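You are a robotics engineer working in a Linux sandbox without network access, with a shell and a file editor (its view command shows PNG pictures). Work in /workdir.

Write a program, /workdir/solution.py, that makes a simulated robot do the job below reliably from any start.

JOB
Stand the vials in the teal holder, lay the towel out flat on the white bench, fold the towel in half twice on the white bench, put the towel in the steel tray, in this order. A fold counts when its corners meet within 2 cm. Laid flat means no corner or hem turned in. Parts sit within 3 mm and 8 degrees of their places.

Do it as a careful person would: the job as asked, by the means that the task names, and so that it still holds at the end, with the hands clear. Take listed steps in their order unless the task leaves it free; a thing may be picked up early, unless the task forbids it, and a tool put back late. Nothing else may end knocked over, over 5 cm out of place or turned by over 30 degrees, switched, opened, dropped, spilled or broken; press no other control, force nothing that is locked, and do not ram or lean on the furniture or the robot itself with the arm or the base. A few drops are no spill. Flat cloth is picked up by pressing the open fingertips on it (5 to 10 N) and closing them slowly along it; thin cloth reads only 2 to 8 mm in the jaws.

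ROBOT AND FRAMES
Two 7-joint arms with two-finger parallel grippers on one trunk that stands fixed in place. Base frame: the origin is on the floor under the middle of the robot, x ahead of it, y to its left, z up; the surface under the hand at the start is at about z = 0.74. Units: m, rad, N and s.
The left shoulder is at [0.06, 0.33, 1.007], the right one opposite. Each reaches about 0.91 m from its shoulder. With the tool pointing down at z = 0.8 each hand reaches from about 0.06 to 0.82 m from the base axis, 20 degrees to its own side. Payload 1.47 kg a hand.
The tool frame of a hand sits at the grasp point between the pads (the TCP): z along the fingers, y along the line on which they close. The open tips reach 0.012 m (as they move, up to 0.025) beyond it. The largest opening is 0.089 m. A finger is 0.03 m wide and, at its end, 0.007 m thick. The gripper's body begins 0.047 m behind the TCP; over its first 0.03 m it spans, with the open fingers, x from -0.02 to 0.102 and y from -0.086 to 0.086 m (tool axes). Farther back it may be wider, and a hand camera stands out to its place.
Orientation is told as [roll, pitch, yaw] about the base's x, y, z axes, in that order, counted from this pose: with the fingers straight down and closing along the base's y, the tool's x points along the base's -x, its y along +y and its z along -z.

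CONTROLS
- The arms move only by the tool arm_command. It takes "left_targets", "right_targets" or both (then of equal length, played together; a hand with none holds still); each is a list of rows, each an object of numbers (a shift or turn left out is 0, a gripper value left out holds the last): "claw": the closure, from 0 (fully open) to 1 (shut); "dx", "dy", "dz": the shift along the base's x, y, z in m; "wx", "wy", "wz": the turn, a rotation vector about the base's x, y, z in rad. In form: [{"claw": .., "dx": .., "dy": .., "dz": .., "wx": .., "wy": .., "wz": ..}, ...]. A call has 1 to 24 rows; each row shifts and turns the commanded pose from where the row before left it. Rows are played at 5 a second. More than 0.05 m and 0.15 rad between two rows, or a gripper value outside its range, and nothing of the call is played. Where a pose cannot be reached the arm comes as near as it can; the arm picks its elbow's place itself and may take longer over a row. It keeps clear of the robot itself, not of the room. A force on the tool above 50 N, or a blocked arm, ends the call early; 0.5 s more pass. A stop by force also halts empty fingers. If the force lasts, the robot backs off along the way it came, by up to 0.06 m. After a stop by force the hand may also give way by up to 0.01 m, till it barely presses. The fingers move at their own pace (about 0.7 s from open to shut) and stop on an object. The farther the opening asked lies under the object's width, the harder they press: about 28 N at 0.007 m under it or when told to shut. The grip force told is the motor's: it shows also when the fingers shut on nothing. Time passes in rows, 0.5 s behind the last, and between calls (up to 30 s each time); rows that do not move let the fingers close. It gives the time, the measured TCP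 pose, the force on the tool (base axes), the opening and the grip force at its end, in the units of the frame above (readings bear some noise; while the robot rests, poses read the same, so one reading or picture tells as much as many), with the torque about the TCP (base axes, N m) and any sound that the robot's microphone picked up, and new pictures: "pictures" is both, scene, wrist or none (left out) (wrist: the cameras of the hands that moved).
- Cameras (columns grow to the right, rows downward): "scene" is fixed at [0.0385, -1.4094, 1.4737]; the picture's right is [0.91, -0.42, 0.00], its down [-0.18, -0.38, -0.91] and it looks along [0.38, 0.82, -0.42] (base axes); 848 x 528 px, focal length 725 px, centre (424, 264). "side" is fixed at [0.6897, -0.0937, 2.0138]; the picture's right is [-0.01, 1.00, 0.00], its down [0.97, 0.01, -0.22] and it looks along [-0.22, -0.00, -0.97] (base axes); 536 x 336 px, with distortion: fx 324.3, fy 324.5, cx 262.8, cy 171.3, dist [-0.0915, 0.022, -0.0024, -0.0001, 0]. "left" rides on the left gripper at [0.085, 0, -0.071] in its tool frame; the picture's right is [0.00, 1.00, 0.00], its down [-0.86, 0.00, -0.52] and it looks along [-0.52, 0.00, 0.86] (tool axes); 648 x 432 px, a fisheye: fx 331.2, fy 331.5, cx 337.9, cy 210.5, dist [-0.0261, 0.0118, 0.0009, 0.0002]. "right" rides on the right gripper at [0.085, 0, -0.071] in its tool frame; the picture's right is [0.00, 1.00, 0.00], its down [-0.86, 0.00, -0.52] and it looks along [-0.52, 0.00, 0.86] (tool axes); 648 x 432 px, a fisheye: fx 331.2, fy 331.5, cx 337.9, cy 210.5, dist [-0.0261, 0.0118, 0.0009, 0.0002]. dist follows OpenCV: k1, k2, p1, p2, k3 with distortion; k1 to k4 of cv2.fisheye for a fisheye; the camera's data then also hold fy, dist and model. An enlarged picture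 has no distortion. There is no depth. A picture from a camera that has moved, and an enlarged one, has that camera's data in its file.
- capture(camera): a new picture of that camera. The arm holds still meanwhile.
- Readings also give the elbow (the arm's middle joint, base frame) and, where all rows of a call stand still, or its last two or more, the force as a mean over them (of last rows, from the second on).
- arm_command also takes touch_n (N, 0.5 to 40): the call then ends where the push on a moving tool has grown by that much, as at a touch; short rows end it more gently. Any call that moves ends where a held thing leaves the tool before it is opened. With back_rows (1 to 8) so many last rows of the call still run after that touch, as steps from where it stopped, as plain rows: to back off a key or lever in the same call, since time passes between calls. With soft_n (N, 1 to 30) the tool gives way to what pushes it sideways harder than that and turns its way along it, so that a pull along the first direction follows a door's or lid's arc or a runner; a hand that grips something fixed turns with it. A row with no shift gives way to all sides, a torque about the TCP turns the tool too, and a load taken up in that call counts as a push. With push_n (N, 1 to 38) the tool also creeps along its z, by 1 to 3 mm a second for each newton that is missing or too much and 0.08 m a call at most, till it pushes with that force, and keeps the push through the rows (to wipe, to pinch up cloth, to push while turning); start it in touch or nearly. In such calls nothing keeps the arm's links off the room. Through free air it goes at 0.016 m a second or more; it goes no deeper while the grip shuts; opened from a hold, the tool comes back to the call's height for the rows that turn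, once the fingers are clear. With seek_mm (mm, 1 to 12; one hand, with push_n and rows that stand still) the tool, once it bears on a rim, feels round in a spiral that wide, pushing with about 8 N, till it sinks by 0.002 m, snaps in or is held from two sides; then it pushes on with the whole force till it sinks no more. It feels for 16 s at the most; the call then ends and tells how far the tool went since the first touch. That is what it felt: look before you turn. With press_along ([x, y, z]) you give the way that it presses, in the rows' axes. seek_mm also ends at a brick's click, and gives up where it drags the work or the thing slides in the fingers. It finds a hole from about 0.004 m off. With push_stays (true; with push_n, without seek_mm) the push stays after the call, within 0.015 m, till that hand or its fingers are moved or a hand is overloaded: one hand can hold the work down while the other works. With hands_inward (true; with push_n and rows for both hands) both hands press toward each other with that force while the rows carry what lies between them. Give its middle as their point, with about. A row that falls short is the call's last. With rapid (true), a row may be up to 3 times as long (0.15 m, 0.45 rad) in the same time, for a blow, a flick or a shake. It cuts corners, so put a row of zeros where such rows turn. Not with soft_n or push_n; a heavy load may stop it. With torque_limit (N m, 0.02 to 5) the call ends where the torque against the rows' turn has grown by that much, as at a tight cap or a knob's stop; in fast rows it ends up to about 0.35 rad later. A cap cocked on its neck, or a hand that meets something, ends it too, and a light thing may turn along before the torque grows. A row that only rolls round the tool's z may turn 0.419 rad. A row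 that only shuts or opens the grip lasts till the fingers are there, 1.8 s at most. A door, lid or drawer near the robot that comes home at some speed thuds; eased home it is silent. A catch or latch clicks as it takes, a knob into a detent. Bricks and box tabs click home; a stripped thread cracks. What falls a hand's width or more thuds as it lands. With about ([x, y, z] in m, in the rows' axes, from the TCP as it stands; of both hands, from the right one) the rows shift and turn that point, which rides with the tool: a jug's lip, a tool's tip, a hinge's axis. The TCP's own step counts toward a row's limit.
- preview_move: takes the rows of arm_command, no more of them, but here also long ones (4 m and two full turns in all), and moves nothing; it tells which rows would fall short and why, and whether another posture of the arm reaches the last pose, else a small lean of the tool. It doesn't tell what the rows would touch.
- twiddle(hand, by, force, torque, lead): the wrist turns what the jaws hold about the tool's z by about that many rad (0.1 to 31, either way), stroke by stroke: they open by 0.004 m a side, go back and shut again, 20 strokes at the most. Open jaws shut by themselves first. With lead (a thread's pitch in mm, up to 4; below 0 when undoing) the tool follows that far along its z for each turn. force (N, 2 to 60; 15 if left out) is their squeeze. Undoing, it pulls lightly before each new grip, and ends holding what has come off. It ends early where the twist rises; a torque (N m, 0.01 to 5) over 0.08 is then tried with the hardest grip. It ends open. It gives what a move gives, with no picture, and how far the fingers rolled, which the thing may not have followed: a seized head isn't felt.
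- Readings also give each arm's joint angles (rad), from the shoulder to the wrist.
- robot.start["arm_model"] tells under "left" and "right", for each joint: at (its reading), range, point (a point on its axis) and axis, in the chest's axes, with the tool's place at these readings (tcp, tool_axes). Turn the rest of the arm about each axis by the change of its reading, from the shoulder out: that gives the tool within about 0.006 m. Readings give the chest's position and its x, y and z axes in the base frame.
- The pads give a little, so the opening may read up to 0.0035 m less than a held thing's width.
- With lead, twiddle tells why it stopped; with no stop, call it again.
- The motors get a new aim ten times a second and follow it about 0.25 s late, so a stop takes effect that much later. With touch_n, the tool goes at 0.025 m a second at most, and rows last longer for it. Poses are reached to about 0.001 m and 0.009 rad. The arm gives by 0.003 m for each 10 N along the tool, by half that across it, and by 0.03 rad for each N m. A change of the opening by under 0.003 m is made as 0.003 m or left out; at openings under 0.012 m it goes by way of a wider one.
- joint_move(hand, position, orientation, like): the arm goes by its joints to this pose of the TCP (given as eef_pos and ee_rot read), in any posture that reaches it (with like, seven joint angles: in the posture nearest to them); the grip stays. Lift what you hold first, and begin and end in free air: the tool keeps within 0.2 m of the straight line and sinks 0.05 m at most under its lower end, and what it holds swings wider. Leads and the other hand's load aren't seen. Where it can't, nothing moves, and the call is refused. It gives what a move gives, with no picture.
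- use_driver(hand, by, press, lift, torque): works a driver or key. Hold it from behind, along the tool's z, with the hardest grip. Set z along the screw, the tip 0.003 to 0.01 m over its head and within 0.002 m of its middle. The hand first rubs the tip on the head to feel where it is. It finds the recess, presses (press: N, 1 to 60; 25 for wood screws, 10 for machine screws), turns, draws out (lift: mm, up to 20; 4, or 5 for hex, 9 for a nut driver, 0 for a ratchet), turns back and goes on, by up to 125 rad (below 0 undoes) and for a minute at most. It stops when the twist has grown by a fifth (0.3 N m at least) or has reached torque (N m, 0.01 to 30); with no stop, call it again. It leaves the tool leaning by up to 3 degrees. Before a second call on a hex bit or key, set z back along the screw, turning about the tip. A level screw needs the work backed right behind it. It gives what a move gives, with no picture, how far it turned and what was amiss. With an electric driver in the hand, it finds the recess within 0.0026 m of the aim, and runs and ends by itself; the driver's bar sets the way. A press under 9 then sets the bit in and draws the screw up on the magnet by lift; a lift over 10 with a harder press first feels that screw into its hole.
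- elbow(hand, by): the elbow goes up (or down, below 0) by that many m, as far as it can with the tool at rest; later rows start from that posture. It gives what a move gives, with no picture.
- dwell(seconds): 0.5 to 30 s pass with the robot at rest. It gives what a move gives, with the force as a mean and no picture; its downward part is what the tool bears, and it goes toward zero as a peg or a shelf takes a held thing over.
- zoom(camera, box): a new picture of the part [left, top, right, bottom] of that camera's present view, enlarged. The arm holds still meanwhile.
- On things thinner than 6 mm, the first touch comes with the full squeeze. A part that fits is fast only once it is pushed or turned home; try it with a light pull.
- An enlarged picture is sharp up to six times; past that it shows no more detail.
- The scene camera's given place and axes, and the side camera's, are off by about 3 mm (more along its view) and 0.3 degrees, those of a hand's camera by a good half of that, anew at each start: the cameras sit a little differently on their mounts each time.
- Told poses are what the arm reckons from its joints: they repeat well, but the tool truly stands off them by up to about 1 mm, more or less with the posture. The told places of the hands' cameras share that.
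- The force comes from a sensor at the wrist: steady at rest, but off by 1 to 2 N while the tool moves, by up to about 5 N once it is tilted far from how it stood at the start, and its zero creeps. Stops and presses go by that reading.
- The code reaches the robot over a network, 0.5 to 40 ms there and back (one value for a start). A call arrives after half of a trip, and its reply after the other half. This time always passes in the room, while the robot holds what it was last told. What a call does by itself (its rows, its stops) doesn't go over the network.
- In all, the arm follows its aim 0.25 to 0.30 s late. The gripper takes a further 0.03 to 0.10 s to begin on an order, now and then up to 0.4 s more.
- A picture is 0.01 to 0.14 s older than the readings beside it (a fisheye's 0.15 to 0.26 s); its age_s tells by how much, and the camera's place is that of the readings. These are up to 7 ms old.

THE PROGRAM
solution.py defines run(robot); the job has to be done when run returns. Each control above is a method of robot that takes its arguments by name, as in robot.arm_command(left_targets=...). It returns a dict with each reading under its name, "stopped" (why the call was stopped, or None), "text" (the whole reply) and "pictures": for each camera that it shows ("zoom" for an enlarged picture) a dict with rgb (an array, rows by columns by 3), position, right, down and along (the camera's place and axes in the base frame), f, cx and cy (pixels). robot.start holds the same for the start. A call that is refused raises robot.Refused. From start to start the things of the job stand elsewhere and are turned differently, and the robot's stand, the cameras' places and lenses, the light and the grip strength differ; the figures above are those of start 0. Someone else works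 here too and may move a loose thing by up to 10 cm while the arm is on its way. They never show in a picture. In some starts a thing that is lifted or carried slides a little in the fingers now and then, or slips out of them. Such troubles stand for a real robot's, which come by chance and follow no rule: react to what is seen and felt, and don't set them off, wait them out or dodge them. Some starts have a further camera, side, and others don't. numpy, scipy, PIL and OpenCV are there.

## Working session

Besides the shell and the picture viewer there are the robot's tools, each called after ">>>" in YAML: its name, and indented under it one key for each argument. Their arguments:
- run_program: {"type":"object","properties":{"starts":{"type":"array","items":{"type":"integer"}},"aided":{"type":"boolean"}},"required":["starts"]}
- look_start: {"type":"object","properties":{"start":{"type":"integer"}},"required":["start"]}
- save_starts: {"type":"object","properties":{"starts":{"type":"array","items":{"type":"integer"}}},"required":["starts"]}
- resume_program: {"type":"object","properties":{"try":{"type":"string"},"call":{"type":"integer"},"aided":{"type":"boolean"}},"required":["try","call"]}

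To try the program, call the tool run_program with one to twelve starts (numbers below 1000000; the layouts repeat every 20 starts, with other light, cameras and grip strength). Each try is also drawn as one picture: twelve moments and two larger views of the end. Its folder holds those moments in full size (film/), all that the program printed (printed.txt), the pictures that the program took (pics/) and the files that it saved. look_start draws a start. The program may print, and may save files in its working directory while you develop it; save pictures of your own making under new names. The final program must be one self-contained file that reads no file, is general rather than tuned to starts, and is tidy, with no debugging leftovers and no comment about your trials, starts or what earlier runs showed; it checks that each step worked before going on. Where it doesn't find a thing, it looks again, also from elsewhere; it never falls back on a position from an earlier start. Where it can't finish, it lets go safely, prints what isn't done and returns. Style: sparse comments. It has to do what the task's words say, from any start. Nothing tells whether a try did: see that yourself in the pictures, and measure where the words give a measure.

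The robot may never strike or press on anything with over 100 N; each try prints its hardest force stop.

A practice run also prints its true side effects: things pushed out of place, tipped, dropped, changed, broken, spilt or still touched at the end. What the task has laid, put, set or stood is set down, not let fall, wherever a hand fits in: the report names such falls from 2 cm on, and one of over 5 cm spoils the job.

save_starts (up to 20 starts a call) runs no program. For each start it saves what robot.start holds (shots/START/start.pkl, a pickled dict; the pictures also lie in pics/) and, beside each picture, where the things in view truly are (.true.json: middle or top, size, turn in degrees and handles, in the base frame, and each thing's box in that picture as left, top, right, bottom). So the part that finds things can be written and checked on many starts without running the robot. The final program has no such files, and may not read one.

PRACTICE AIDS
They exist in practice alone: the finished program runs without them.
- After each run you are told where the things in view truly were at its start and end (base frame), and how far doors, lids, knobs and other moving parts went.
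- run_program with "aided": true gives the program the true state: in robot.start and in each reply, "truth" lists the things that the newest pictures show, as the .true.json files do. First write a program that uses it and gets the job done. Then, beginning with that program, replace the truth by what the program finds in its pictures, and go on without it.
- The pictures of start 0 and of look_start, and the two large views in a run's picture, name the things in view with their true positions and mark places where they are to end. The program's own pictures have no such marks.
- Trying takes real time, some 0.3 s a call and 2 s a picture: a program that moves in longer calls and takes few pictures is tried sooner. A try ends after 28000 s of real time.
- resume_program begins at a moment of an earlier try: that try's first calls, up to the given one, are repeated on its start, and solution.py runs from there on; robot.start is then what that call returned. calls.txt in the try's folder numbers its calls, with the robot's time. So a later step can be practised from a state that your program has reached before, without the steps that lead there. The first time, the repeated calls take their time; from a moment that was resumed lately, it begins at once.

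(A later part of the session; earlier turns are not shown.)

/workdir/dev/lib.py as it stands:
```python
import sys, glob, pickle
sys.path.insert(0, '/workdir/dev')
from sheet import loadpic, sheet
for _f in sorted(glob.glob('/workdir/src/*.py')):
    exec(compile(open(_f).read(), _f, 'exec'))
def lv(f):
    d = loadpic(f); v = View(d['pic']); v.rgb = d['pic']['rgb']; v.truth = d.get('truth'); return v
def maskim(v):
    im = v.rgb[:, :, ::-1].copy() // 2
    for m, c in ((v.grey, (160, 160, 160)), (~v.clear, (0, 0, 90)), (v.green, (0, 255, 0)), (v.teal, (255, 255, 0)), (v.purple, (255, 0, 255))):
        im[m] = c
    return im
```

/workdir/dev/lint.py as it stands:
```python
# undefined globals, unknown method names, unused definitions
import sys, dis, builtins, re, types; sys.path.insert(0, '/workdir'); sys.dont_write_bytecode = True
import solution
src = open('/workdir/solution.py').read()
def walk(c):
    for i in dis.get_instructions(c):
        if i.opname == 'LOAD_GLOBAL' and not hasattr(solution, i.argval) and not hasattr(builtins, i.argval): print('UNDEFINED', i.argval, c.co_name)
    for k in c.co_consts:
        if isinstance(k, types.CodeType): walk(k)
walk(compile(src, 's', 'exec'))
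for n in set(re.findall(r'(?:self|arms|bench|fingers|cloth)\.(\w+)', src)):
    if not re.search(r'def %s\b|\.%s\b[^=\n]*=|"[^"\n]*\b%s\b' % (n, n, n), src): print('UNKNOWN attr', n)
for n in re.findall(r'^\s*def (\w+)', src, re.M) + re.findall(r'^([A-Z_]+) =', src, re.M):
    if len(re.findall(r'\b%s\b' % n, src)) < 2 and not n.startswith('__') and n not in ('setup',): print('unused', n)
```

```bash
cd /workdir && cat src/b_view.py src/c_find.py
```

```text
class View:
    """A picture with its camera model and its pixels sorted by colour."""

    def __init__(self, picture):
        self.origin = np.array(picture["position"], float)
        self.axes = np.array([picture[k] for k in ("right", "down", "along")], float)
        self.focal = np.array([picture["f"], picture.get("fy", picture["f"])], float)
        self.centre = np.array([picture["cx"], picture["cy"]], float)
        self.model = picture.get("model")
        self.dist = np.array(picture.get("dist", np.zeros(5)), float)

        rgb = cv2.GaussianBlur(np.asarray(picture["rgb"], np.float32), (0, 0), 0.7)
        pixels = rgb[::4, ::4].reshape(-1, 3)
        grey = pixels[(pixels.min(1) > 0.72 * pixels.max(1)) & (pixels.min(1) > 60)]
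        white = np.median(grey[grey.sum(1) >= np.median(grey.sum(1))], 0) if len(grey) > 50 else 190.0
        rgb /= white
        r, g, b = np.log(rgb + 0.06).transpose(2, 0, 1)
        hue = np.degrees(np.arctan2(b - g, g - r))
        chroma = np.hypot(b - g, g - r)
        self.level = rgb.mean(2)
        self.green = (chroma > 0.15) & (hue > -42) & (hue < -3) & (rgb[..., 1] > 0.05)
        self.teal = (chroma > 0.2) & (hue > 1) & (hue < 30)
        self.purple = (chroma > 0.27) & (hue > 95) & (hue < 135)
        self.grey = chroma < 0.15
        black = cv2.medianBlur(np.uint8(self.grey & (self.level < 0.3)), 5) > 0
        self.clear = ~grown(shrunk(black, 4), 8)
        self.clear[int(0.92 * len(rgb)):] = False

    def project(self, points):
        c = (np.asarray(points, float) - self.origin) @ self.axes.T
        xy = c[..., :2] / np.maximum(c[..., 2:], 1e-4)
        r2 = (xy ** 2).sum(-1, keepdims=True)
        k = self.dist
        if self.model == "fisheye":
            r = np.sqrt(r2) + 1e-9
            t = np.arctan(r)
            xy = xy * t * np.polyval([k[3], k[2], k[1], k[0], 1.0], t * t) / r
        elif self.model:
            r2 = np.minimum(r2, 2.0)
            shear = 2 * (xy @ [k[3], k[2]])[..., None]
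            xy = xy * (np.polyval([k[4], k[1], k[0], 1.0], r2) + shear) + r2 * [k[3], k[2]]
        return xy * self.focal + self.centre

    def rays(self, pixels):
        xy = ((np.asarray(pixels, float) - self.centre) / self.focal).reshape(-1, 1, 2)
        if self.model == "fisheye":
            xy = cv2.fisheye.undistortPoints(xy, np.eye(3), self.dist)
        elif self.model:
            xy = cv2.undistortPoints(xy, np.eye(3), self.dist)
        rays = np.c_[xy[:, 0], np.ones(len(xy))] @ self.axes
        rays /= np.linalg.norm(rays, axis=1, keepdims=True)
        return rays.reshape(np.shape(pixels)[:-1] + (3,))

    def on_plane(self, pixels, z):
        rays = self.rays(pixels)
        return self.origin[:2] + rays[..., :2] * (z - self.origin[2]) / np.minimum(rays[..., 2:], -1e-3)

    def sample(self, image, xy, z, outside=0.0):
        """An image's values at a grid of level points."""
        points = np.concatenate([xy, np.full(xy.shape[:-1] + (1,), z)], -1)
        pixels = np.clip(self.project(points), -9, 9999).astype(np.float32)
        return cv2.remap(image.astype(np.float32), pixels, None, cv2.INTER_LINEAR, borderValue=outside)

    def outlines(self, mask, z):
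        """The outlines of a mask's patches, cast on a level plane, the largest first."""
        contours = cv2.findContours(mask.astype(np.uint8), cv2.RETR_EXTERNAL, cv2.CHAIN_APPROX_NONE)[0]
        cast = [self.on_plane(c[:, 0], z) for c in contours if len(c) > 5]
        return sorted((o for o in cast if in_work_area(o.mean(0))), key=area, reverse=True)


def grown(mask, cells):
    return cv2.dilate(np.uint8(mask), np.ones((2 * cells + 1,) * 2, np.uint8)) > 0


def shrunk(mask, cells):
    return ~grown(~mask, cells)


def in_work_area(xy):
    return 0.12 < xy[0] < 0.95 and abs(xy[1]) < 0.75


def area(outline):
    return cv2.contourArea(np.float32(outline))


def grid(centre, axis, half, cell):
    """Level points round a centre; the first index runs along the axis, the second across it."""
    u, v = (np.arange(-round(h / cell), round(h / cell) + 1) * cell for h in half)
    return centre + u[:, None, None] * axis + v[None, :, None] * across(axis)


def box_round(points):
    centre, size, angle = cv2.minAreaRect(np.float32(points))
    axis, half = along(np.radians(angle)), np.array(size) / 2
    return Box(np.array(centre), axis, half) if half[0] > half[1] else Box(np.array(centre), across(axis), half[::-1])


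def nearest(points, target, within=np.inf):
    best = min(points, key=lambda p: norm(p - target), default=None)
    return best if best is not None and norm(best - target) < within else None


def steepest(views, xy):
    return min(views, key=lambda view: norm(view.origin[:2] - xy) / (view.origin[2] - BENCH_Z))


def find_caps(view):
    """The axes of upright vials. A cap's far edge belongs to its top, its near edge to its side."""
    caps = []
    for outline in view.outlines(view.purple, CAP_TOP_Z):
        away = unit(outline.mean(0) - view.origin[:2])
        u, v = outline @ away, outline @ across(away)
        radius = np.ptp(v) / 2
        if 0.6 * CAP_RADIUS < radius < 1.5 * CAP_RADIUS and np.ptp(u) > 1.5 * radius:
            caps.append((u.max() - radius) * away + (v.min() + radius) * across(away))
    return caps


def find_holder(view):
    for outline in view.outlines(view.teal, HOLDER_TOP_Z):
        cells = grid(box_round(outline).centre, along(0.0), (0.1, 0.1), 0.001)
        solid = np.minimum(view.sample(view.teal, cells, HOLDER_TOP_Z), view.sample(view.teal, cells, BENCH_Z + 0.008)) > 0.5
        if solid.sum() > 2000:
            box = box_round(cells[solid])
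            if (abs(box.half - HOLDER_HALF) < 0.009).all():
                return box._replace(half=HOLDER_HALF)
    return None


def find_holes(view, near, half=0.09, cell=0.0005):
    """The holder's empty holes: rings that are darker inside than outside all the way round."""
    cells = grid(near, along(0.0), (half, half), cell)
    shade = np.log(view.sample(view.level, cells, HOLDER_TOP_Z) + 0.03)
    teal = view.sample(view.teal, cells, HOLDER_TOP_Z)
    offsets = grid(np.zeros(2), along(0.0), (0.012, 0.012), cell)
    radius = np.linalg.norm(offsets, axis=2)

    def ring(image, inner, outer):
        kernel = np.float32((radius >= inner) & (radius < outer))
        return cv2.filter2D(image, -1, kernel / kernel.sum())

    shade = np.maximum(shade, ring(shade, 0.008, 0.011) - 0.3)
    score = ring(shade, HOLE_RADIUS, HOLE_RADIUS + 0.002) - ring(shade, HOLE_RADIUS - 0.002, HOLE_RADIUS)
    score[(ring(teal, 0.008, 0.011) < 0.85) | (ring(teal, 0.0, HOLE_RADIUS) < 0.3)] = 0
    peaks = (score > 0.1) & (score == cv2.dilate(score, np.ones((41, 41), np.uint8)))
    return list(cells[peaks])


def find_tray(view, holder, known):
    """The tray hangs on one of the holder's long sides: the one where three rims show."""
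    def rims(tray):
        contrast = []
        for out in (tray.axis, across(tray.axis), -across(tray.axis)):
            strip = grid(tray.centre + TRAY_HALF * out, out, (0.02, 0.09), 0.001)
            contrast.append(np.median(np.ptp(view.sample(view.level, strip, TRAY_RIM_Z - 0.01), axis=0)))
        floor = grid(tray.centre, tray.axis, (0.09, 0.09), 0.01)
        return np.minimum(contrast, 0.2).sum() * view.sample(view.grey, floor, TRAY_FLOOR_Z).mean()

    sides = across(holder.axis), -across(holder.axis)
    trays = [Box(holder.centre + HOLDER_TO_TRAY * side, side, np.full(2, TRAY_HALF)) for side in sides]
    return max(trays, key=(lambda tray: tray.axis @ known.axis) if known else rims)


CELL = 0.002
PLAN = grid(np.array([0.56, 0.0]), along(0.0), (0.44, 0.72), CELL)
Corner = namedtuple("Corner", "p out angle")
Strip = namedtuple("Strip", "near far")


def on_plan(image, xy):
    index = np.clip(np.rint((xy - PLAN[0, 0]) / CELL).astype(int), 0, np.array(image.shape) - 1)
    return image[index[..., 0], index[..., 1]]


def mosaic(views, masks, z):
    """Masks of several views on one plan of the bench, and which part of the plan was seen."""
    total = weight = 0.0
    for view, mask in zip(views, masks):
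        cast = view.sample(np.dstack([mask & view.clear, view.clear]), PLAN, z)
        nearness = (((PLAN - view.origin[:2]) ** 2).sum(2) + 0.05) ** -3
        total, weight = total + nearness * cast[..., 0], weight + nearness * cast[..., 1]
    return total > 0.5 * weight, weight > 0


class Cloth:
    """The towel's outline from above, anticlockwise."""

    def __init__(self, outline, whole):
        self.outline, self.whole = outline, whole
        self.box = box_round(outline)
        self.share = area(outline) / TOWEL ** 2
        self.quad = self.fit_quad()
        self.sides = np.linalg.norm(np.roll(self.quad, -1, 0) - self.quad, axis=1)
        self.missing = np.array([np.linalg.norm(outline - p, axis=1).min() for p in self.quad])

    def fit_quad(self):
        """The corners in which lines through the four edges meet."""
        corners, lines = self.box.corners(), []
        self.ragged = 0.0
        for a, b in zip(corners, np.roll(corners, -1, 0)):
            u, v = Box(a, unit(b - a), None).local(self.outline).T
            edge = (abs(u / norm(b - a) - 0.5) < 0.38) & (v < 0.5 * self.box.half.min())
            slope, offset = np.polyfit(u[edge], v[edge], 1) if edge.sum() > 9 else (0.0, 0.0)
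            self.ragged = max(self.ragged, np.max(abs(v - slope * u - offset)[edge], initial=0.0))
            normal = across(unit(b - a)) - np.clip(slope, -0.4, 0.4) * unit(b - a)
            lines.append(np.r_[normal, normal @ a + offset])
        pairs = np.stack([np.roll(lines, 1, 0), lines], 1)
        return np.linalg.solve(pairs[..., :2], pairs[..., 2:])[..., 0]

    def misfit(self, length, width):
        """How far the outline is from a rectangle of that size."""
        sides = min(abs(self.sides - size * 2).max() for size in ([length, width], [width, length]))
        return max(sides, self.ragged, self.missing.max() - 0.004)

    def edge(self, out):
        """The two ends of the edge that faces that way."""
        i = np.argmax((self.quad + np.roll(self.quad, -1, 0)) @ out)
        return self.quad[i], self.quad[(i + 1) % 4]

    def corners(self):
        """The outline's sharp outer points."""
        before, after = (np.roll(self.outline, k, 0) - self.outline for k in (13, -13))
        angles = (np.arctan2(before[:, 1], before[:, 0]) - np.arctan2(after[:, 1], after[:, 0])) % (2 * np.pi)
        found = []
        for i in np.argsort(angles):
            if angles[i] > 2.6:
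                break
            if all(norm(self.outline[i] - c.p) > 0.035 for c in found):
                body = self.outline[np.linalg.norm(self.outline - self.outline[i], axis=1) < 0.045]
                found.append(Corner(self.outline[i], unit(self.outline[i] - body.mean(0)), angles[i]))
        return found


def find_towel(views, z=CLOTH_Z):
    green, seen = mosaic(views, [view.green for view in views], z)
    green = cv2.medianBlur(np.uint8(shrunk(grown(green, 1), 1)), 3)
    contour = max(cv2.findContours(green, cv2.RETR_EXTERNAL, cv2.CHAIN_APPROX_NONE)[0], key=cv2.contourArea, default=None)
    if contour is None or cv2.contourArea(contour) * CELL ** 2 < 0.06 * TOWEL ** 2:
        return None
    outline = PLAN[contour[:, 0, 1], contour[:, 0, 0]]
    if cv2.contourArea(np.float32(outline), True) < 0:
        outline = outline[::-1]
    tangents = np.roll(outline, -2, 0) - np.roll(outline, 2, 0)
    outline = outline + tangents[:, ::-1] * [0.15, -0.15]
    return Cloth(outline, on_plan(shrunk(seen, 3), outline).mean() > 0.98)


def find_clutter(views):
    """Where the plan shows anything but bare bench top or towel: things, edges, the seam to the next bench."""
    def marked(view):
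        level = np.uint8(np.clip(view.level * 170, 0, 255))
        marks = ~view.grey | (view.level < 0.4) | (level < 0.85 * cv2.medianBlur(level, 15))
        return grown(marks, 1) & ~grown(shrunk(view.green, 2) | ~view.clear, 16)

    clutter, seen = mosaic(views, [marked(view) for view in views], BENCH_Z)
    return clutter | ~seen


def find_edge(view, middle, out, half_length, reach=0.035):
    """How far beyond a point the towel ends along a direction; None if its edge does not show there."""
    strip = grid(middle, out, (reach, half_length), 0.0005)
    green, clear = np.moveaxis(view.sample(np.dstack([view.green, view.clear]), strip, CLOTH_Z), 2, 0)
    balance = np.cumsum((2 * green - 1) * clear, axis=0)
    shows = (balance.max(0) > 10) & (balance.max(0) - balance[-1] > 10)
    return np.median(balance.argmax(0)[shows] + 1) * 0.0005 - reach if shows.mean() > 0.5 else None


def find_corner(view, corner, out, outer):
    """A square corner seen from close by, where the edges facing out and outer meet."""
    shifts = [find_edge(view, corner - 0.03 * b, a, 0.015) for a, b in ((out, outer), (outer, out))]
    return None if None in shifts else corner + shifts[0] * out + shifts[1] * outer


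def find_strip(view, middle, way):
    """The towel folded once, with its crease on the right; the crease's near end may be hidden."""
    left = across(way)
    near, far, crease = corners = [find_corner(view, middle + TOWEL / 2 * u + TOWEL / 4 * v, u, v)
                                   for u, v in ((-way, left), (way, left), (way, -left))]
    print('strip', corners)
    if any(corner is None for corner in corners):
        return None
    return Strip(near, far) if max(abs(norm(far - near) - TOWEL), abs(norm(far - crease) - TOWEL / 2)) < FOLD_SLACK else None


def find_middle(view, middle, outer):
    """The middle of a full-length edge seen from close by; None if the edge has moved along itself."""
    ends = [find_edge(view, middle - 0.02 * outer + TOWEL / 2 * way, way, 0.012) for way in (across(outer), -across(outer))]
    depth = find_edge(view, middle, outer, 0.03)
    print('middle', ends, depth)
    ends = [end for end in ends if end is not None]
    if depth is None or not ends or not -0.02 < min(ends) <= max(ends) < 0.013:
        return None
    return middle + depth * outer


def find_tip(view, tip, out):
    cells = grid(tip, out, (0.03, 0.02), 0.001)
    points = cells[shrunk(view.sample(view.green, cells, CLOTH_Z + 0.003) > 0.5, 1)]
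    if len(points) < 60:
        return None
    depth = (points - tip) @ out
    end = points[depth > depth.max() - 0.015].mean(0)
    return end + (depth.max() + 0.002 - (end - tip) @ out) * out if depth.max() < 0.025 else None
```

```bash
cd /workdir && cat src/e_job.py && cat dev/dbg.py dev/main_towel.py dev/main_all.py dev/build.sh
```

```text
class Bench:
    """What the hands' cameras have seen of the workplace."""

    LOOKOUTS = ((0.30, 0.22), (0.48, 0.16), (0.42, 0.45))

    def __init__(self, arms):
        self.arms = arms
        self.views = []
        self.holder = self.tray = self.rack = None

    @staticmethod
    def lookout(hand, xy):
        p = at(xy, LOOK_Z)
        yaw = SIDE[hand] * max(0.0, SIDE[hand] * azimuth(hand, p) + 0.3)
        return Pose(p, yaw, -0.15 * along(yaw), 0.016)

    def surveys(self):
        """Yields both hands' views from one lookout after another."""
        for x, y in self.LOOKOUTS:
            self.arms.park({hand: self.lookout(hand, (x, SIDE[hand] * y)) for hand in HANDS})
            self.views = [self.arms.look(hand) for hand in HANDS]
            self.note_holder(self.views)
            yield self.views

    def stand_aside(self, hand):
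        self.arms.park({hand: self.lookout(hand, (0.38, SIDE[hand] * 0.62))})

    def note_holder(self, views):
        found = {view: find_holder(view) for view in views}
        views = [view for view in views if found[view]]
        if views:
            view = steepest(views, found[views[0]].centre)
            self.holder, self.tray = found[view], find_tray(view, found[view], self.tray)
        return bool(views)


class Vials:
    """Takes the vials to the holder one by one."""

    OPEN = 0.036

    def __init__(self, arms, bench):
        self.arms, self.bench = arms, bench
        self.total = 0

    def run(self):
        for _ in range(7):
            loose, holes, housed = self.take_stock()
            print('stock', loose, holes, housed)
            if not loose:
                if housed < max(self.total, 1):
                    raise Failed("a vial is nowhere to be seen")
                return
            if not holes:
                raise Failed("the holder has no free hole")
            loose.sort(key=lambda cap: norm(cap - self.bench.holder.centre))
            holes.sort(key=lambda hole: -norm(hole - loose[0]))
            hand = min(HANDS, key=lambda h: max(norm(p - shoulder(h)[:2]) for p in loose + holes))
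            self.bench.stand_aside(OTHER[hand])
            for i, (cap, hole) in enumerate(zip(loose, holes)):
                foot_z = self.clear_height(cap, hole, loose[i + 1:] + self.housed)
                if not (self.pick(hand, cap, foot_z) and self.place(hand, hole, foot_z)):
                    break
        raise Failed("the vials would not all go into the holder")

    def take_stock(self):
        """The vials outside the holder, its free holes, and how many vials stand in it."""
        bench = self.bench
        for views in bench.surveys():
            if bench.holder is None:
                continue
            seen = sorted(((norm(cap - view.origin[:2]), cap) for view in views for cap in find_caps(view)), key=lambda s: s[0])
            caps = []
            for _, cap in seen:
                if nearest(caps, cap, 0.03) is None:
                    caps.append(cap)
            loose = [cap for cap in caps if bench.holder.gap(cap) > -0.005]
            holes = find_holes(steepest(views, bench.holder.centre), bench.holder.centre)
            if bench.rack is None and loose:
                axis = box_round(loose).axis if len(loose) > 1 else along(np.pi / 2)
                bench.rack = Box(np.mean(loose, 0), axis, RACK_HALF)
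            self.total = max(self.total, len(caps))
            if bool(loose) == bool(holes):
                break
        if bench.holder is None:
            raise Failed("the teal holder is nowhere to be seen")
        self.housed = [cap for cap in caps if bench.holder.gap(cap) <= -0.005]
        return loose, holes, len(caps) - len(loose)

    def clear_height(self, start, end, caps):
        """How high the vial's foot has to travel to pass over what is on the way."""
        way = Box((start + end) / 2, unit(end - start), np.array([norm(end - start) / 2, 0.03]))
        cells = grid(*way, 0.005)
        towel = any(view.sample(view.green, cells, TRAY_RIM_Z).mean() > 0.003 for view in self.bench.views)
        return CAP_TOP_Z + 0.03 if towel or any(way.gap(cap) < 0 for cap in caps) else TRAY_RIM_Z + 0.012

    def pick(self, hand, cap, foot_z):
        arms = self.arms
        side = self.bench.rack.axis * np.sign(self.bench.rack.axis @ (cap - shoulder(hand)[:2]))
        yaw = yaw_for(hand, cap, side)
        for lean in np.arange(0.0, 0.6, 0.05)[:, None] * side:
            hover = tips_at(at(cap, CAP_TOP_Z + 0.05), yaw, lean, self.OPEN)
            if stretch(hand, hover) < STRETCH_LIMIT:
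                break
        arms.go({hand: [hover._replace(p=hover.p - at(0.04 * side, -0.03)), hover, hover]})
        cap = nearest(find_caps(arms.look(hand)), cap, 0.02)
        print('cap', cap, lean)
        if cap is None:
            return False
        heights = (CAP_TOP_Z + 0.015, CAP_TOP_Z - CAP_GRIP)
        down = [tips_at(at(cap + 0.01 * lean, z), yaw, lean, 2 * CAP_RADIUS)._replace(width=self.OPEN) for z in heights]
        arms.sync([hand])
        arms.go({hand: down}, step=0.02)
        arms.go({hand: arms.shifted(hand, width=0.0)})
        self.foot = arms.axes(hand).T @ (at(cap, CAP_TOP_Z - VIAL_LENGTH) - arms.position(hand)) * [1, 0, 1]
        self.home = cap
        if self.holding(hand):
            arms.go({hand: arms.shifted(hand, (foot_z - CAP_TOP_Z + VIAL_LENGTH) * UP)}, step=0.012)
        if not self.holding(hand):
            arms.go({hand: arms.shifted(hand, width=self.OPEN)})
            return False
        return True

    def holding(self, hand):
        return 0.008 < self.arms.width(hand) < 0.018

    def place(self, hand, hole, foot_z):
        arms, holder = self.arms, self.bench.holder
        held = arms.aim[hand]
        yaw = min((yaw_for(hand, hole, s * holder.axis) for s in (1, -1)), key=lambda y: abs(y - held.yaw))
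        lean = norm(held.lean) * along(heading(held.lean) + yaw - held.yaw)

        def foot_at(xy, z):
            return Pose(at(xy, z) - tool_axes(yaw, lean) @ self.foot, yaw, lean)

        past = 0.02
        for _ in range(4):
            hover = foot_at(hole + past * along(yaw), foot_z)
            arms.rise(hover.p[2], [hand])
            arms.go({hand: [hover, hover]}, step=0.035)
            if not self.holding(hand):
                return False
            found = nearest(find_holes(arms.look(hand), hole, 0.13), hole)
            print('hole', found)
            if found is not None and past > 0 and norm(found - hole) < 0.015:
                return self.insert(hand, foot_at(found, CAP_TOP_Z - VIAL_LENGTH))
            hole, past = (hole, -0.08) if found is None else (found, 0.02)
            foot_z = CAP_TOP_Z + 0.015
        raise Failed('moved')

    def insert(self, hand, seat):
        arms = self.arms

        def above(height):
            return seat._replace(p=seat.p + height * UP)

        arms.sync([hand])
        arms.go({hand: [above(arms.aim[hand].p[2] - seat.p[2]), above(0.03), above(0.03)]}, step=0.02)
        arms.sync([hand])
        for _ in range(3):
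            arms.go({hand: [above(min(0.027, arms.aim[hand].p[2] - seat.p[2])), above(0.001)]}, step=0.003, touch_n=5.0)
            print('short', arms.position(hand) - seat.p)
            if arms.position(hand)[2] - seat.p[2] < 0.008:
                break
        else:
            arms.go({hand: [arms.aim[hand]] * 2}, push_n=6.0, seek_mm=5.0, press_along=[0, 0, -1])
        arms.go({hand: [arms.shifted(hand, width=self.OPEN), arms.shifted(hand, 0.06 * UP)]}, step=0.02)
        return True


import time as _time, json as _json
_L = []
def _log():
    if not _L: _L.append(open('log.txt', 'w', buffering=1))
    return _L[0]
say = print
def print(*a): say('  #', *a, file=_log())
class Spy:
    def __init__(s, robot):
        s._r = robot; s.start = robot.start; s.Refused = robot.Refused; s.n = 0; s.truth = robot.start.get('truth'); s.t0 = _time.time()
        if 'left_eef_pos' not in s.start:
            s.start = dict(s.start, **{k: v for k, v in robot.dwell(seconds=0.5).items() if k != 'pictures'}); s.n = 1
        s.log = _log(); s.pic = 0; s.limit = 1e9
    def towel(s):
        for t in s.truth or []:
            if t['name'] == 'towel': return t
    def corners(s): return np.array(s.towel()['own_corners'])
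    def __getattr__(s, name):
        f = getattr(s._r, name)
        def g(**kw):
            if _time.time() - s.t0 > s.limit: raise Failed('dev time limit')
            t = _time.time(); r = f(**kw); s.n += 1
            if r.get('truth'): s.truth = r['truth']
            line = '%d %s %.0fs' % (s.n, name, _time.time() - t)
            if 'clock' in r:
                line += ' t=%.1f' % r['clock']
                for h in HANDS:
                    if h + '_targets' in kw or name != 'arm_command':
                        line += ' %s n%d %s r%s F%s w%.4f g%.0f j7 %.2f' % (h[0].upper(), len(kw.get(h + '_targets', [])), r[h + '_eef_pos'], [round(v, 2) for v in r[h + '_ee_rot']], r[h + '_force'], r[h + '_grip_width'], r[h + '_grip_force'], r[h + '_joint angles'][6])
                line += ' ' + str({k: v for k, v in kw.items() if 'targets' not in k} or '')
                extra = [l for l in r['text'].split('\n') if not l.startswith(('left_', 'right_', 'chest', 'clock', 'left joints', 'right joints', 'stops so far'))]
                if extra: line += ' !! ' + ' | '.join(extra)[:300]
            else:
                line += ' ' + str({k: v for k, v in kw.items() if 'targets' not in k})
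                if name == 'preview_move': line += r['text'][:400]
            for c, p in (r.get('pictures') or {}).items():
                import pickle
                q = dict(p); q['png'] = cv2.imencode('.png', q.pop('rgb'))[1]
                pickle.dump(dict(pic=q, truth=r.get('truth')), open('p%03d_%s.pkl' % (s.n, c), 'wb'))
                tw = [t for t in r.get('truth') or [] if t['name'] == 'towel']
                if tw: line += ' %s open %s top %s' % (tw[0]['own_corners'], tw[0]['lies_open'], tw[0]['top_z'])
            s.log.write(line.replace(', ', ',') + '\n')
            return r
        return g

CYCLES = 4; ONCE = True; VARIANT = 9; FOLD_LEAN = 0.4; SWEEP = 0.0; PEEK = ()
def note(t):
    tw = t.arms.robot.towel()
    if tw:
        c = np.array(tw['own_corners']); d = [norm(c[i] - c[j]) for i in range(4) for j in range(i)]
        print('  TRUE n%d open %.2f top %.3f' % (t.arms.robot.n, tw['lies_open'], tw['top_z']), tw['own_corners'], 'd', (np.sort(d) * 1000).round().astype(int).tolist())
_scene = []
def peek(t, what):
    if what not in PEEK: return
    a = t.arms
    if what in ('hang', 'lying'):
        if not _scene: _scene.append(View(a.robot.start['pictures']['scene']) if 'scene' in (a.robot.start.get('pictures') or {}) else a.look('scene'))
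        v = _scene[0]; p = (a.tips('left') + a.tips('right')) / 2; p[2] = (p[2] + .74) / 2
        R = max(0.15, 0.6 * norm(a.tips('left') - a.tips('right')), p[2] - .7)
        if what == 'lying': p = at(t.cloth.box.centre, .75); R = t.cloth.box.half.max() * 1.25
        u = v.project(p); k = R * v.focal[0] / norm(p - v.origin)
        try: a.zoom('scene', [max(0, u[0] - 1.2 * k), max(0, u[1] - k), min(v.level.shape[1], u[0] + 1.2 * k), min(v.level.shape[0], u[1] + k)])
        except a.robot.Refused: pass
    if 'end' in PEEK:
        if not _scene: _scene.append(a.look('scene'))
        u = _scene[0].project(a.tips('right') - [0, 0, 0.005]); a.zoom('scene', [u[0] - 24, u[1] - 24, u[0] + 24, u[1] + 24])
        a.zoom('right', [338 - 60, 255 - 70, 338 + 60, 255 + 50])
    elif what in ('scooped', 'turned'): a.zoom('left', [338 - 200, 255 - 120, 338 + 200, 255 + 130])
    elif what not in ('hang', 'lying'):
        for h in HANDS: a.zoom(h, [338 - 150, 255 - 150, 338 + 150, 255 + 50])
    print('  peek', what, a.robot.n, [a.width(h) for h in HANDS]); note(t)

def setup(robot, ox=0.0, oy=0.0):
    """For resumed tries: the known furniture by hand."""
    np.set_printoptions(precision=4, suppress=True, legacy='1.25')
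    r = Spy(robot); a = Arms(r); b = Bench(a); o = np.array([ox, oy])
    b.holder = Box(o + [.284, -.415], along(np.pi / 2), HOLDER_HALF); b.tray = Box(o + [.427, -.415], along(0), np.full(2, TRAY_HALF)); b.rack = Box(o + [.261, .195], along(np.pi / 2), RACK_HALF)
    t = Towel.__new__(Towel); t.arms = a; t.bench = b; t.cloth = None; t.shunned = []; t.fingers = Fingers(a); t.steps_done = 0; t.held_hem = -AHEAD
    t.clutter = Box(o + [.543, -.105], along(0), np.array([.334, .489])).gap(PLAN) > 0
    return r, a, b, t

def run(robot):
    global CREASE, PEEK, VARIANT, FOLD_SLACK, CYCLES, ONCE
    PEEK = (); CYCLES = 6; ONCE = True
    np.set_printoptions(precision=4, suppress=True, legacy='1.25')
    h = int(np.asarray(robot.start['pictures']['scene']['rgb'], np.int64).sum())
    VARIANT = h % 3; FOLD_SLACK = 0.025
    CREASE = [CREASE, CREASE._replace(width=.04, bite=.028, tilt=.1), CREASE._replace(width=.04, bite=.03, tilt=.22)][VARIANT]
    r = Spy(robot); a = Arms(r); b = Bench(a); r.limit = 2000
    print('VARIANT', VARIANT)
    fold = Towel.fold_again
    def fold_again(self):
        global PEEK
        PEEK = ('scooped', 'turned', 'lying', 'lifted', 'hang'); return fold(self)
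    Towel.fold_again = fold_again
    try:
        v = Vials(a, b); v.take_stock()
        Towel(a, b).run()
        print('DONE')
    except Failed as e:
        print('FAILED', e)
    except Exception:
        import traceback; print('FAILED crash', traceback.format_exc())
    print('real', _time.time() - r.t0)

def run(robot):
    global DOUBLE_RIDGE, PEEK, VARIANT, FOLD_SLACK, CYCLES, ONCE
    PEEK = ('hang',); CYCLES = 6; ONCE = True
    np.set_printoptions(precision=4, suppress=True, legacy='1.25')
    h = int(np.asarray(robot.start['pictures']['scene']['rgb'], np.int64).sum())
    FOLD_SLACK = 0.02
    r = Spy(robot); a = Arms(r); b = Bench(a); r.limit = 1700
    try:
        Vials(a, b).run()
        Towel(a, b).run()
        print('DONE')
    except Failed as e:
        print('FAILED', e)
    except Exception:
        import traceback; print('FAILED crash', traceback.format_exc())
    print('real', _time.time() - r.t0)
#!/bin/bash
# build.sh [main file]  -> solution.py with the logging wrapper
cd /workdir; cat src/[a-y]_*.py dev/dbg.py ${1:-dev/main.py} > solution.py; python3 dev/lint.py
```

```bash
cd /workdir && ls runs | tail -20; python3 dev/flips.py runs/056*; cat dev/flips.py; cat dev/sheet.py; cat dev/story.py
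```

```text
048_start228
049_start320
050_start320
051_start320
052_start320
053_start320
054_start320
055_start320
056_start360
056_start361
056_start362
056_start364
056_start365
056_start366
056_start367
056_start371
056_start375
056_start379
056_start383
056_start388
056:360 V1 s126-218 r29 m8 D279 [[25,-25,98,48],[50,-50,104,218],[0,9,0,0]] | d h | D3,3 | !79 stopped in row 4 (left hand) z25,22 w2.3,2.3 s177-182 r2 m5 D14 [[2,-2,6,-4],[1,-1,-6,1],[2,0,7,13]] | w10.1,3.6 s188-205 r36 m37 D128 [[-12,12,70,6],[-63,63,-47,62],[0,0,1,3]] FAILED the tow
056:361 V1 s132-224 r27 m10 D279 [[25,-25,98,48],[50,-50,104,218],[0,9,0,0]] | d h h | D17,32 | !97 stopped in row 5 (left hand) z17,2 w2.0,2.4 s180-192 r6 m13 D114 [[8,-8,4,-80],[2,-2,-4,-68],[0,0,11,3]] | w2.4,4.4 w4.4,4.4 s175-194 r6 m11 D42 [[11,-11,-10,-29],[0,0,5,-13],[0,0,9,6]] DONE
056:362 V0 s126-224 r29 m13 D279 [[25,-25,98,48],[50,-50,104,218],[0,9,0,0]] | d h | D2,2 | !76 stopped in row 3 (left hand) z24,21 w2.3,2.3 s167-185 r4 m14 D24 [[1,-1,19,11],[1,-1,-10,-7],[1,0,9,16]] | w3.9,4.4 s178-181 r2 m8 D20 [[5,-5,10,6],[-2,2,-4,-2],[0,0,10,16]] DONE
056:364 V0 s132-216 r29 m9 D279 [[25,-25,98,48],[50,-50,104,218],[0,9,0,0]] | d h h | D5,7 | !102 stopped in row 2 (left hand) z21,28 w2.5,2.5 s180-184 r2 m8 D23 [[2,-2,-6,8],[0,0,-6,-8],[3,0,22,9]] | w2.5,2.0 w6.0,4.7 s176-180 r2 m4 D22 [[2,-2,5,7],[-1,1,-7,-3],[3,0,19,10]] DONE
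056:365 V1 s130-223 r29 m10 D279 [[25,-25,98,48],[50,-50,104,218],[0,9,0,0]] | d h | D2,4 | !80 stopped in row 2 (left hand) z22,27 w2.8,2.3 s179-185 r3 m12 D19 [[0,0,2,12],[2,-2,-7,-12],[1,0,11,6]] | w10.8,3.7 s175-220 r32 m25 D149 [[-38,38,26,40],[-64,64,63,-37],[0,0,2,3]] FAILED the tow
056:366 V1 s125-215 r29 m8 D279 [[25,-25,98,48],[50,-50,104,218],[0,9,0,0]] | d h h | D15,33 | !98 stopped in row 2 (left hand) z15,27 w2.7,2.5 s166-194 r6 m19 D34 [[8,-8,-10,14],[-15,15,7,0],[0,0,14,7]] | w4.5,3.5 s170-204 r10 m14 D58 [[2,-2,-31,5],[-16,16,30,8],[1,0,10,7]] DONE
056:367 V2 s128-224 r29 m10 D279 [[25,-25,98,48],[50,-50,104,218],[0,9,0,0]] | d h | D4,19 | !78 stopped in row 4 (left hand) z18,21 w2.9,2.4 s176-184 r2 m5 D18 [[-1,1,1,8],[2,-2,-2,-2],[1,0,18,7]] | w2.4,4.1 w3.1,4.1 s175-197 r5 m7 D40 [[2,-2,-30,4],[0,0,10,-8],[2,0,23,12]] DONE
056:371 V1 s125-229 r30 m20 D279 [[25,-25,98,48],[50,-50,104,218],[0,9,0,0]] | d h | D339,351 D339,351 D339,351 D339,351 FAILED the tow
056:375 V2 s122-221 r29 m19 D279 [[25,-25,98,48],[50,-50,104,218],[0,9,0,0]] | d h h h h h FAILED the tow
056:379 V2 s128-230 r30 m16 D279 [[25,-25,98,48],[50,-50,104,218],[0,9,0,0]] | d h | D12,32 | !86 stopped in row 2 (left hand) z18,18 w3.2,2.3 s174-181 r4 m10 D25 [[4,-4,6,0],[6,-6,0,-2],[3,0,11,25]] | w6.5,6.5 s182-193 r10 m23 D44 [[6,-6,9,-12],[10,-10,-18,-22],[2,0,9,27]] DONE
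056:383 V0 s134-221 r28 m11 D279 [[25,-25,98,48],[50,-50,104,218],[0,9,0,0]] | d h | D3,9 | !77 stopped in row 3 (left hand) z28,21 w2.6,2.6 s175-186 r3 m15 D23 [[0,0,18,8],[2,-2,-14,-8],[1,0,4,11]] | w2.6,3.8 w10.9,3.8 s180-205 r13 m20 D43 [[9,-9,22,-10],[-6,6,-18,10],[0,0,3,1]] FAILED the tow
056:388 V1 s129-217 r29 m9 D279 [[25,-25,98,48],[50,-50,104,218],[0,9,0,0]] | d h h | D2,5 | !97 stopped in row 5 (left hand) z23,21 w2.4,2.4 s171-187 r2 m8 D18 [[2,-2,16,8],[0,0,2,4],[2,0,2,14]] | w10.0,4.4 s168-200 r9 m17 D169 [[-30,30,-6,20],[-70,70,0,92],[0,1,0,8]] DONE
# flips.py dirs : fold 2 and stow in one line each (corner offsets: bottom pair, carried pair)
import sys, re, numpy as np
for d in sys.argv[1:]:
    try: L = [l.strip() for l in open(d + '/log.txt')]
    except OSError: continue
    out = [d.split('/')[-1].replace('_start', ':')]; stage = ''; last = None; order = np.arange(4); peek = ''
    for l in L:
        if '!!' in l and stage in ('fold_once', 'fold_again', 'stow') and 'as was asked' not in l[:0]: out.append('!%s %s' % (l.split()[0], l.split('!! ')[1][:28]))
        l = l[2:].strip()
        if l.startswith('VARIANT'): out.append('V' + l[8:])
        elif l.startswith('=='): stage = l[3:]; out.append('|')
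        elif l.startswith('NOTE'): out.append(l[5])
        elif l.startswith(('DONE', 'FAILED')): out.append(l[:14])
        elif l.startswith('widths') and stage in ('fold_again', 'stow'): out.append('w' + ','.join('%.1f' % (1000 * x) for x in eval(l[7:])))
        elif l.startswith(('cloth', 'strip [')): last = l
        elif l.startswith('peek'): peek = l.split()[1]
        elif l.startswith('TRUE'):
            c = np.array(eval(re.search(r'\[\[.*?\]\]', l)[0])) * 1000; dd = eval(l.split(' d ')[1])
            if peek == 'scooped': out.append('z%d,%d' % tuple(c[order][2:, 2] - 740))
            peek = ''
            if not last: continue
            m = re.search(r'ragged (\S+) sides \[(.*?)\] missing \[(.*?)\]', last); last = None
            if stage == 'fold_once': order = np.argsort(-c[:, 0]); out.append('D%d,%d' % tuple(dd[:2]))
            elif stage != 'spread' and m:
                s = np.array(m[2].split(), float) * 1000; c = c[order]
                out.append('s%d-%d r%d m%d D%d %s' % (s.min(), s.max(), 1000 * float(m[1]), 1000 * max(map(float, m[3].split())), dd[5], str((c - np.r_[c[:2, :2].mean(0), c[:, 2].min()]).round().astype(int).T.tolist()).replace(' ', '')))
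    print(*out)
import sys, cv2, pickle, numpy as np
def loadpic(f):
    d=pickle.load(open(f,'rb'))
    if 'png' in d['pic']: d['pic']['rgb']=cv2.imdecode(d['pic'].pop('png'),1)
    return d
def load(f):
    if f.endswith('.pkl'):
        return np.uint8(255*(loadpic(f)['pic']['rgb'][:,:,::-1]/255.)**0.65).copy()
    return cv2.imread(f)
def sheet(out, ims, cols=3, w=560, names=None):
    cells=[]
    for i,im in enumerate(ims):
        s=w/im.shape[1]; im=cv2.resize(im,None,fx=s,fy=s,interpolation=cv2.INTER_AREA)[:, :w]
        if names: cv2.putText(im,names[i],(4,16),0,0.5,(0,0,255),1)
        cells.append(im)
    rows=[]
    for i in range(0,len(cells),cols):
        cs=cells[i:i+cols]; h=max(c.shape[0] for c in cs)
        row=np.zeros((h,w*cols,3),np.uint8)
        for j,c in enumerate(cs): row[:c.shape[0],j*w:j*w+c.shape[1]]=c
        rows.append(row)
    cv2.imwrite(out,np.vstack(rows))
if __name__=='__main__':
    cols=int(sys.argv[1]); w=int(sys.argv[2]); fs=sys.argv[3:]
    sheet('/workdir/view/s.png',[load(f) for f in fs],cols,w,[f.split('/')[-1][:-4] for f in fs])
# story.py run-dirs : one row per run of plan-view mosaics at each two-camera look, with true corners
exec(open('/workdir/dev/lib.py').read())
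import re, os
def plan_image(vs, centre=(0.53, 0.0), half=(0.3, 0.36), cell=0.003):
    g = grid(np.array(centre), along(0.0), half, cell); tot = 0; w = 1e-9
    for v in vs:
        c = v.sample(np.dstack([v.rgb, v.clear]), g, CLOTH_Z); n = (((g - v.origin[:2]) ** 2).sum(2) + 0.05) ** -8 * (c[..., 3] > 0.99)
        tot = tot + c[..., :3] * n[..., None]; w = w + n
    im = np.uint8(np.clip(255 * (tot / w[..., None] / 255) ** 0.75, 0, 255))[:, :, ::-1].copy()
    for t in vs[-1].truth or []:
        if t['name'] == 'towel':
            for i, p in enumerate(t['own_corners']):
                q = np.rint((p[:2] - g[0, 0]) / cell).astype(int); cv2.circle(im, (q[1], q[0]), 2, [(0,0,255),(255,0,0),(0,255,255),(255,0,255)][i], -1)
    return im
def looks(d):
    fs = sorted(glob.glob(d + '/p*_left.pkl')); out = []
    for f in fs:
        n = int(re.search(r'p(\d+)_left', f).group(1)); g = '%s/p%03d_right.pkl' % (d, n + 1)
        if os.path.exists(g) and pickle.load(open(f, 'rb'))['pic']['position'][2] > 1.1: out.append((n, f, g))
    return out
if __name__ == '__main__':
    skip = int(os.environ.get('SKIP', 1)); cols = int(os.environ.get('COLS', 8)); ims = []; names = []
    for d in sys.argv[1:]:
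        L = looks(d)[skip:][:int(os.environ.get('MAX', 99))]
        for n, f, g in L:
            vs = [lv(f), lv(g)]; c = find_towel(vs)
            ims.append(plan_image(vs, c.box.centre if c else (0.5, 0), (0.24, 0.28), 0.56 / (1920 // cols))); names.append(d.split('start')[-1] + ':%d' % (n + 1))
        while len(ims) % cols and not os.environ.get('PACK'): ims.append(np.zeros((9, 90, 3), np.uint8)); names.append('')
    sheet('/workdir/view/s.png', ims, cols, 1920 // cols, names)
```

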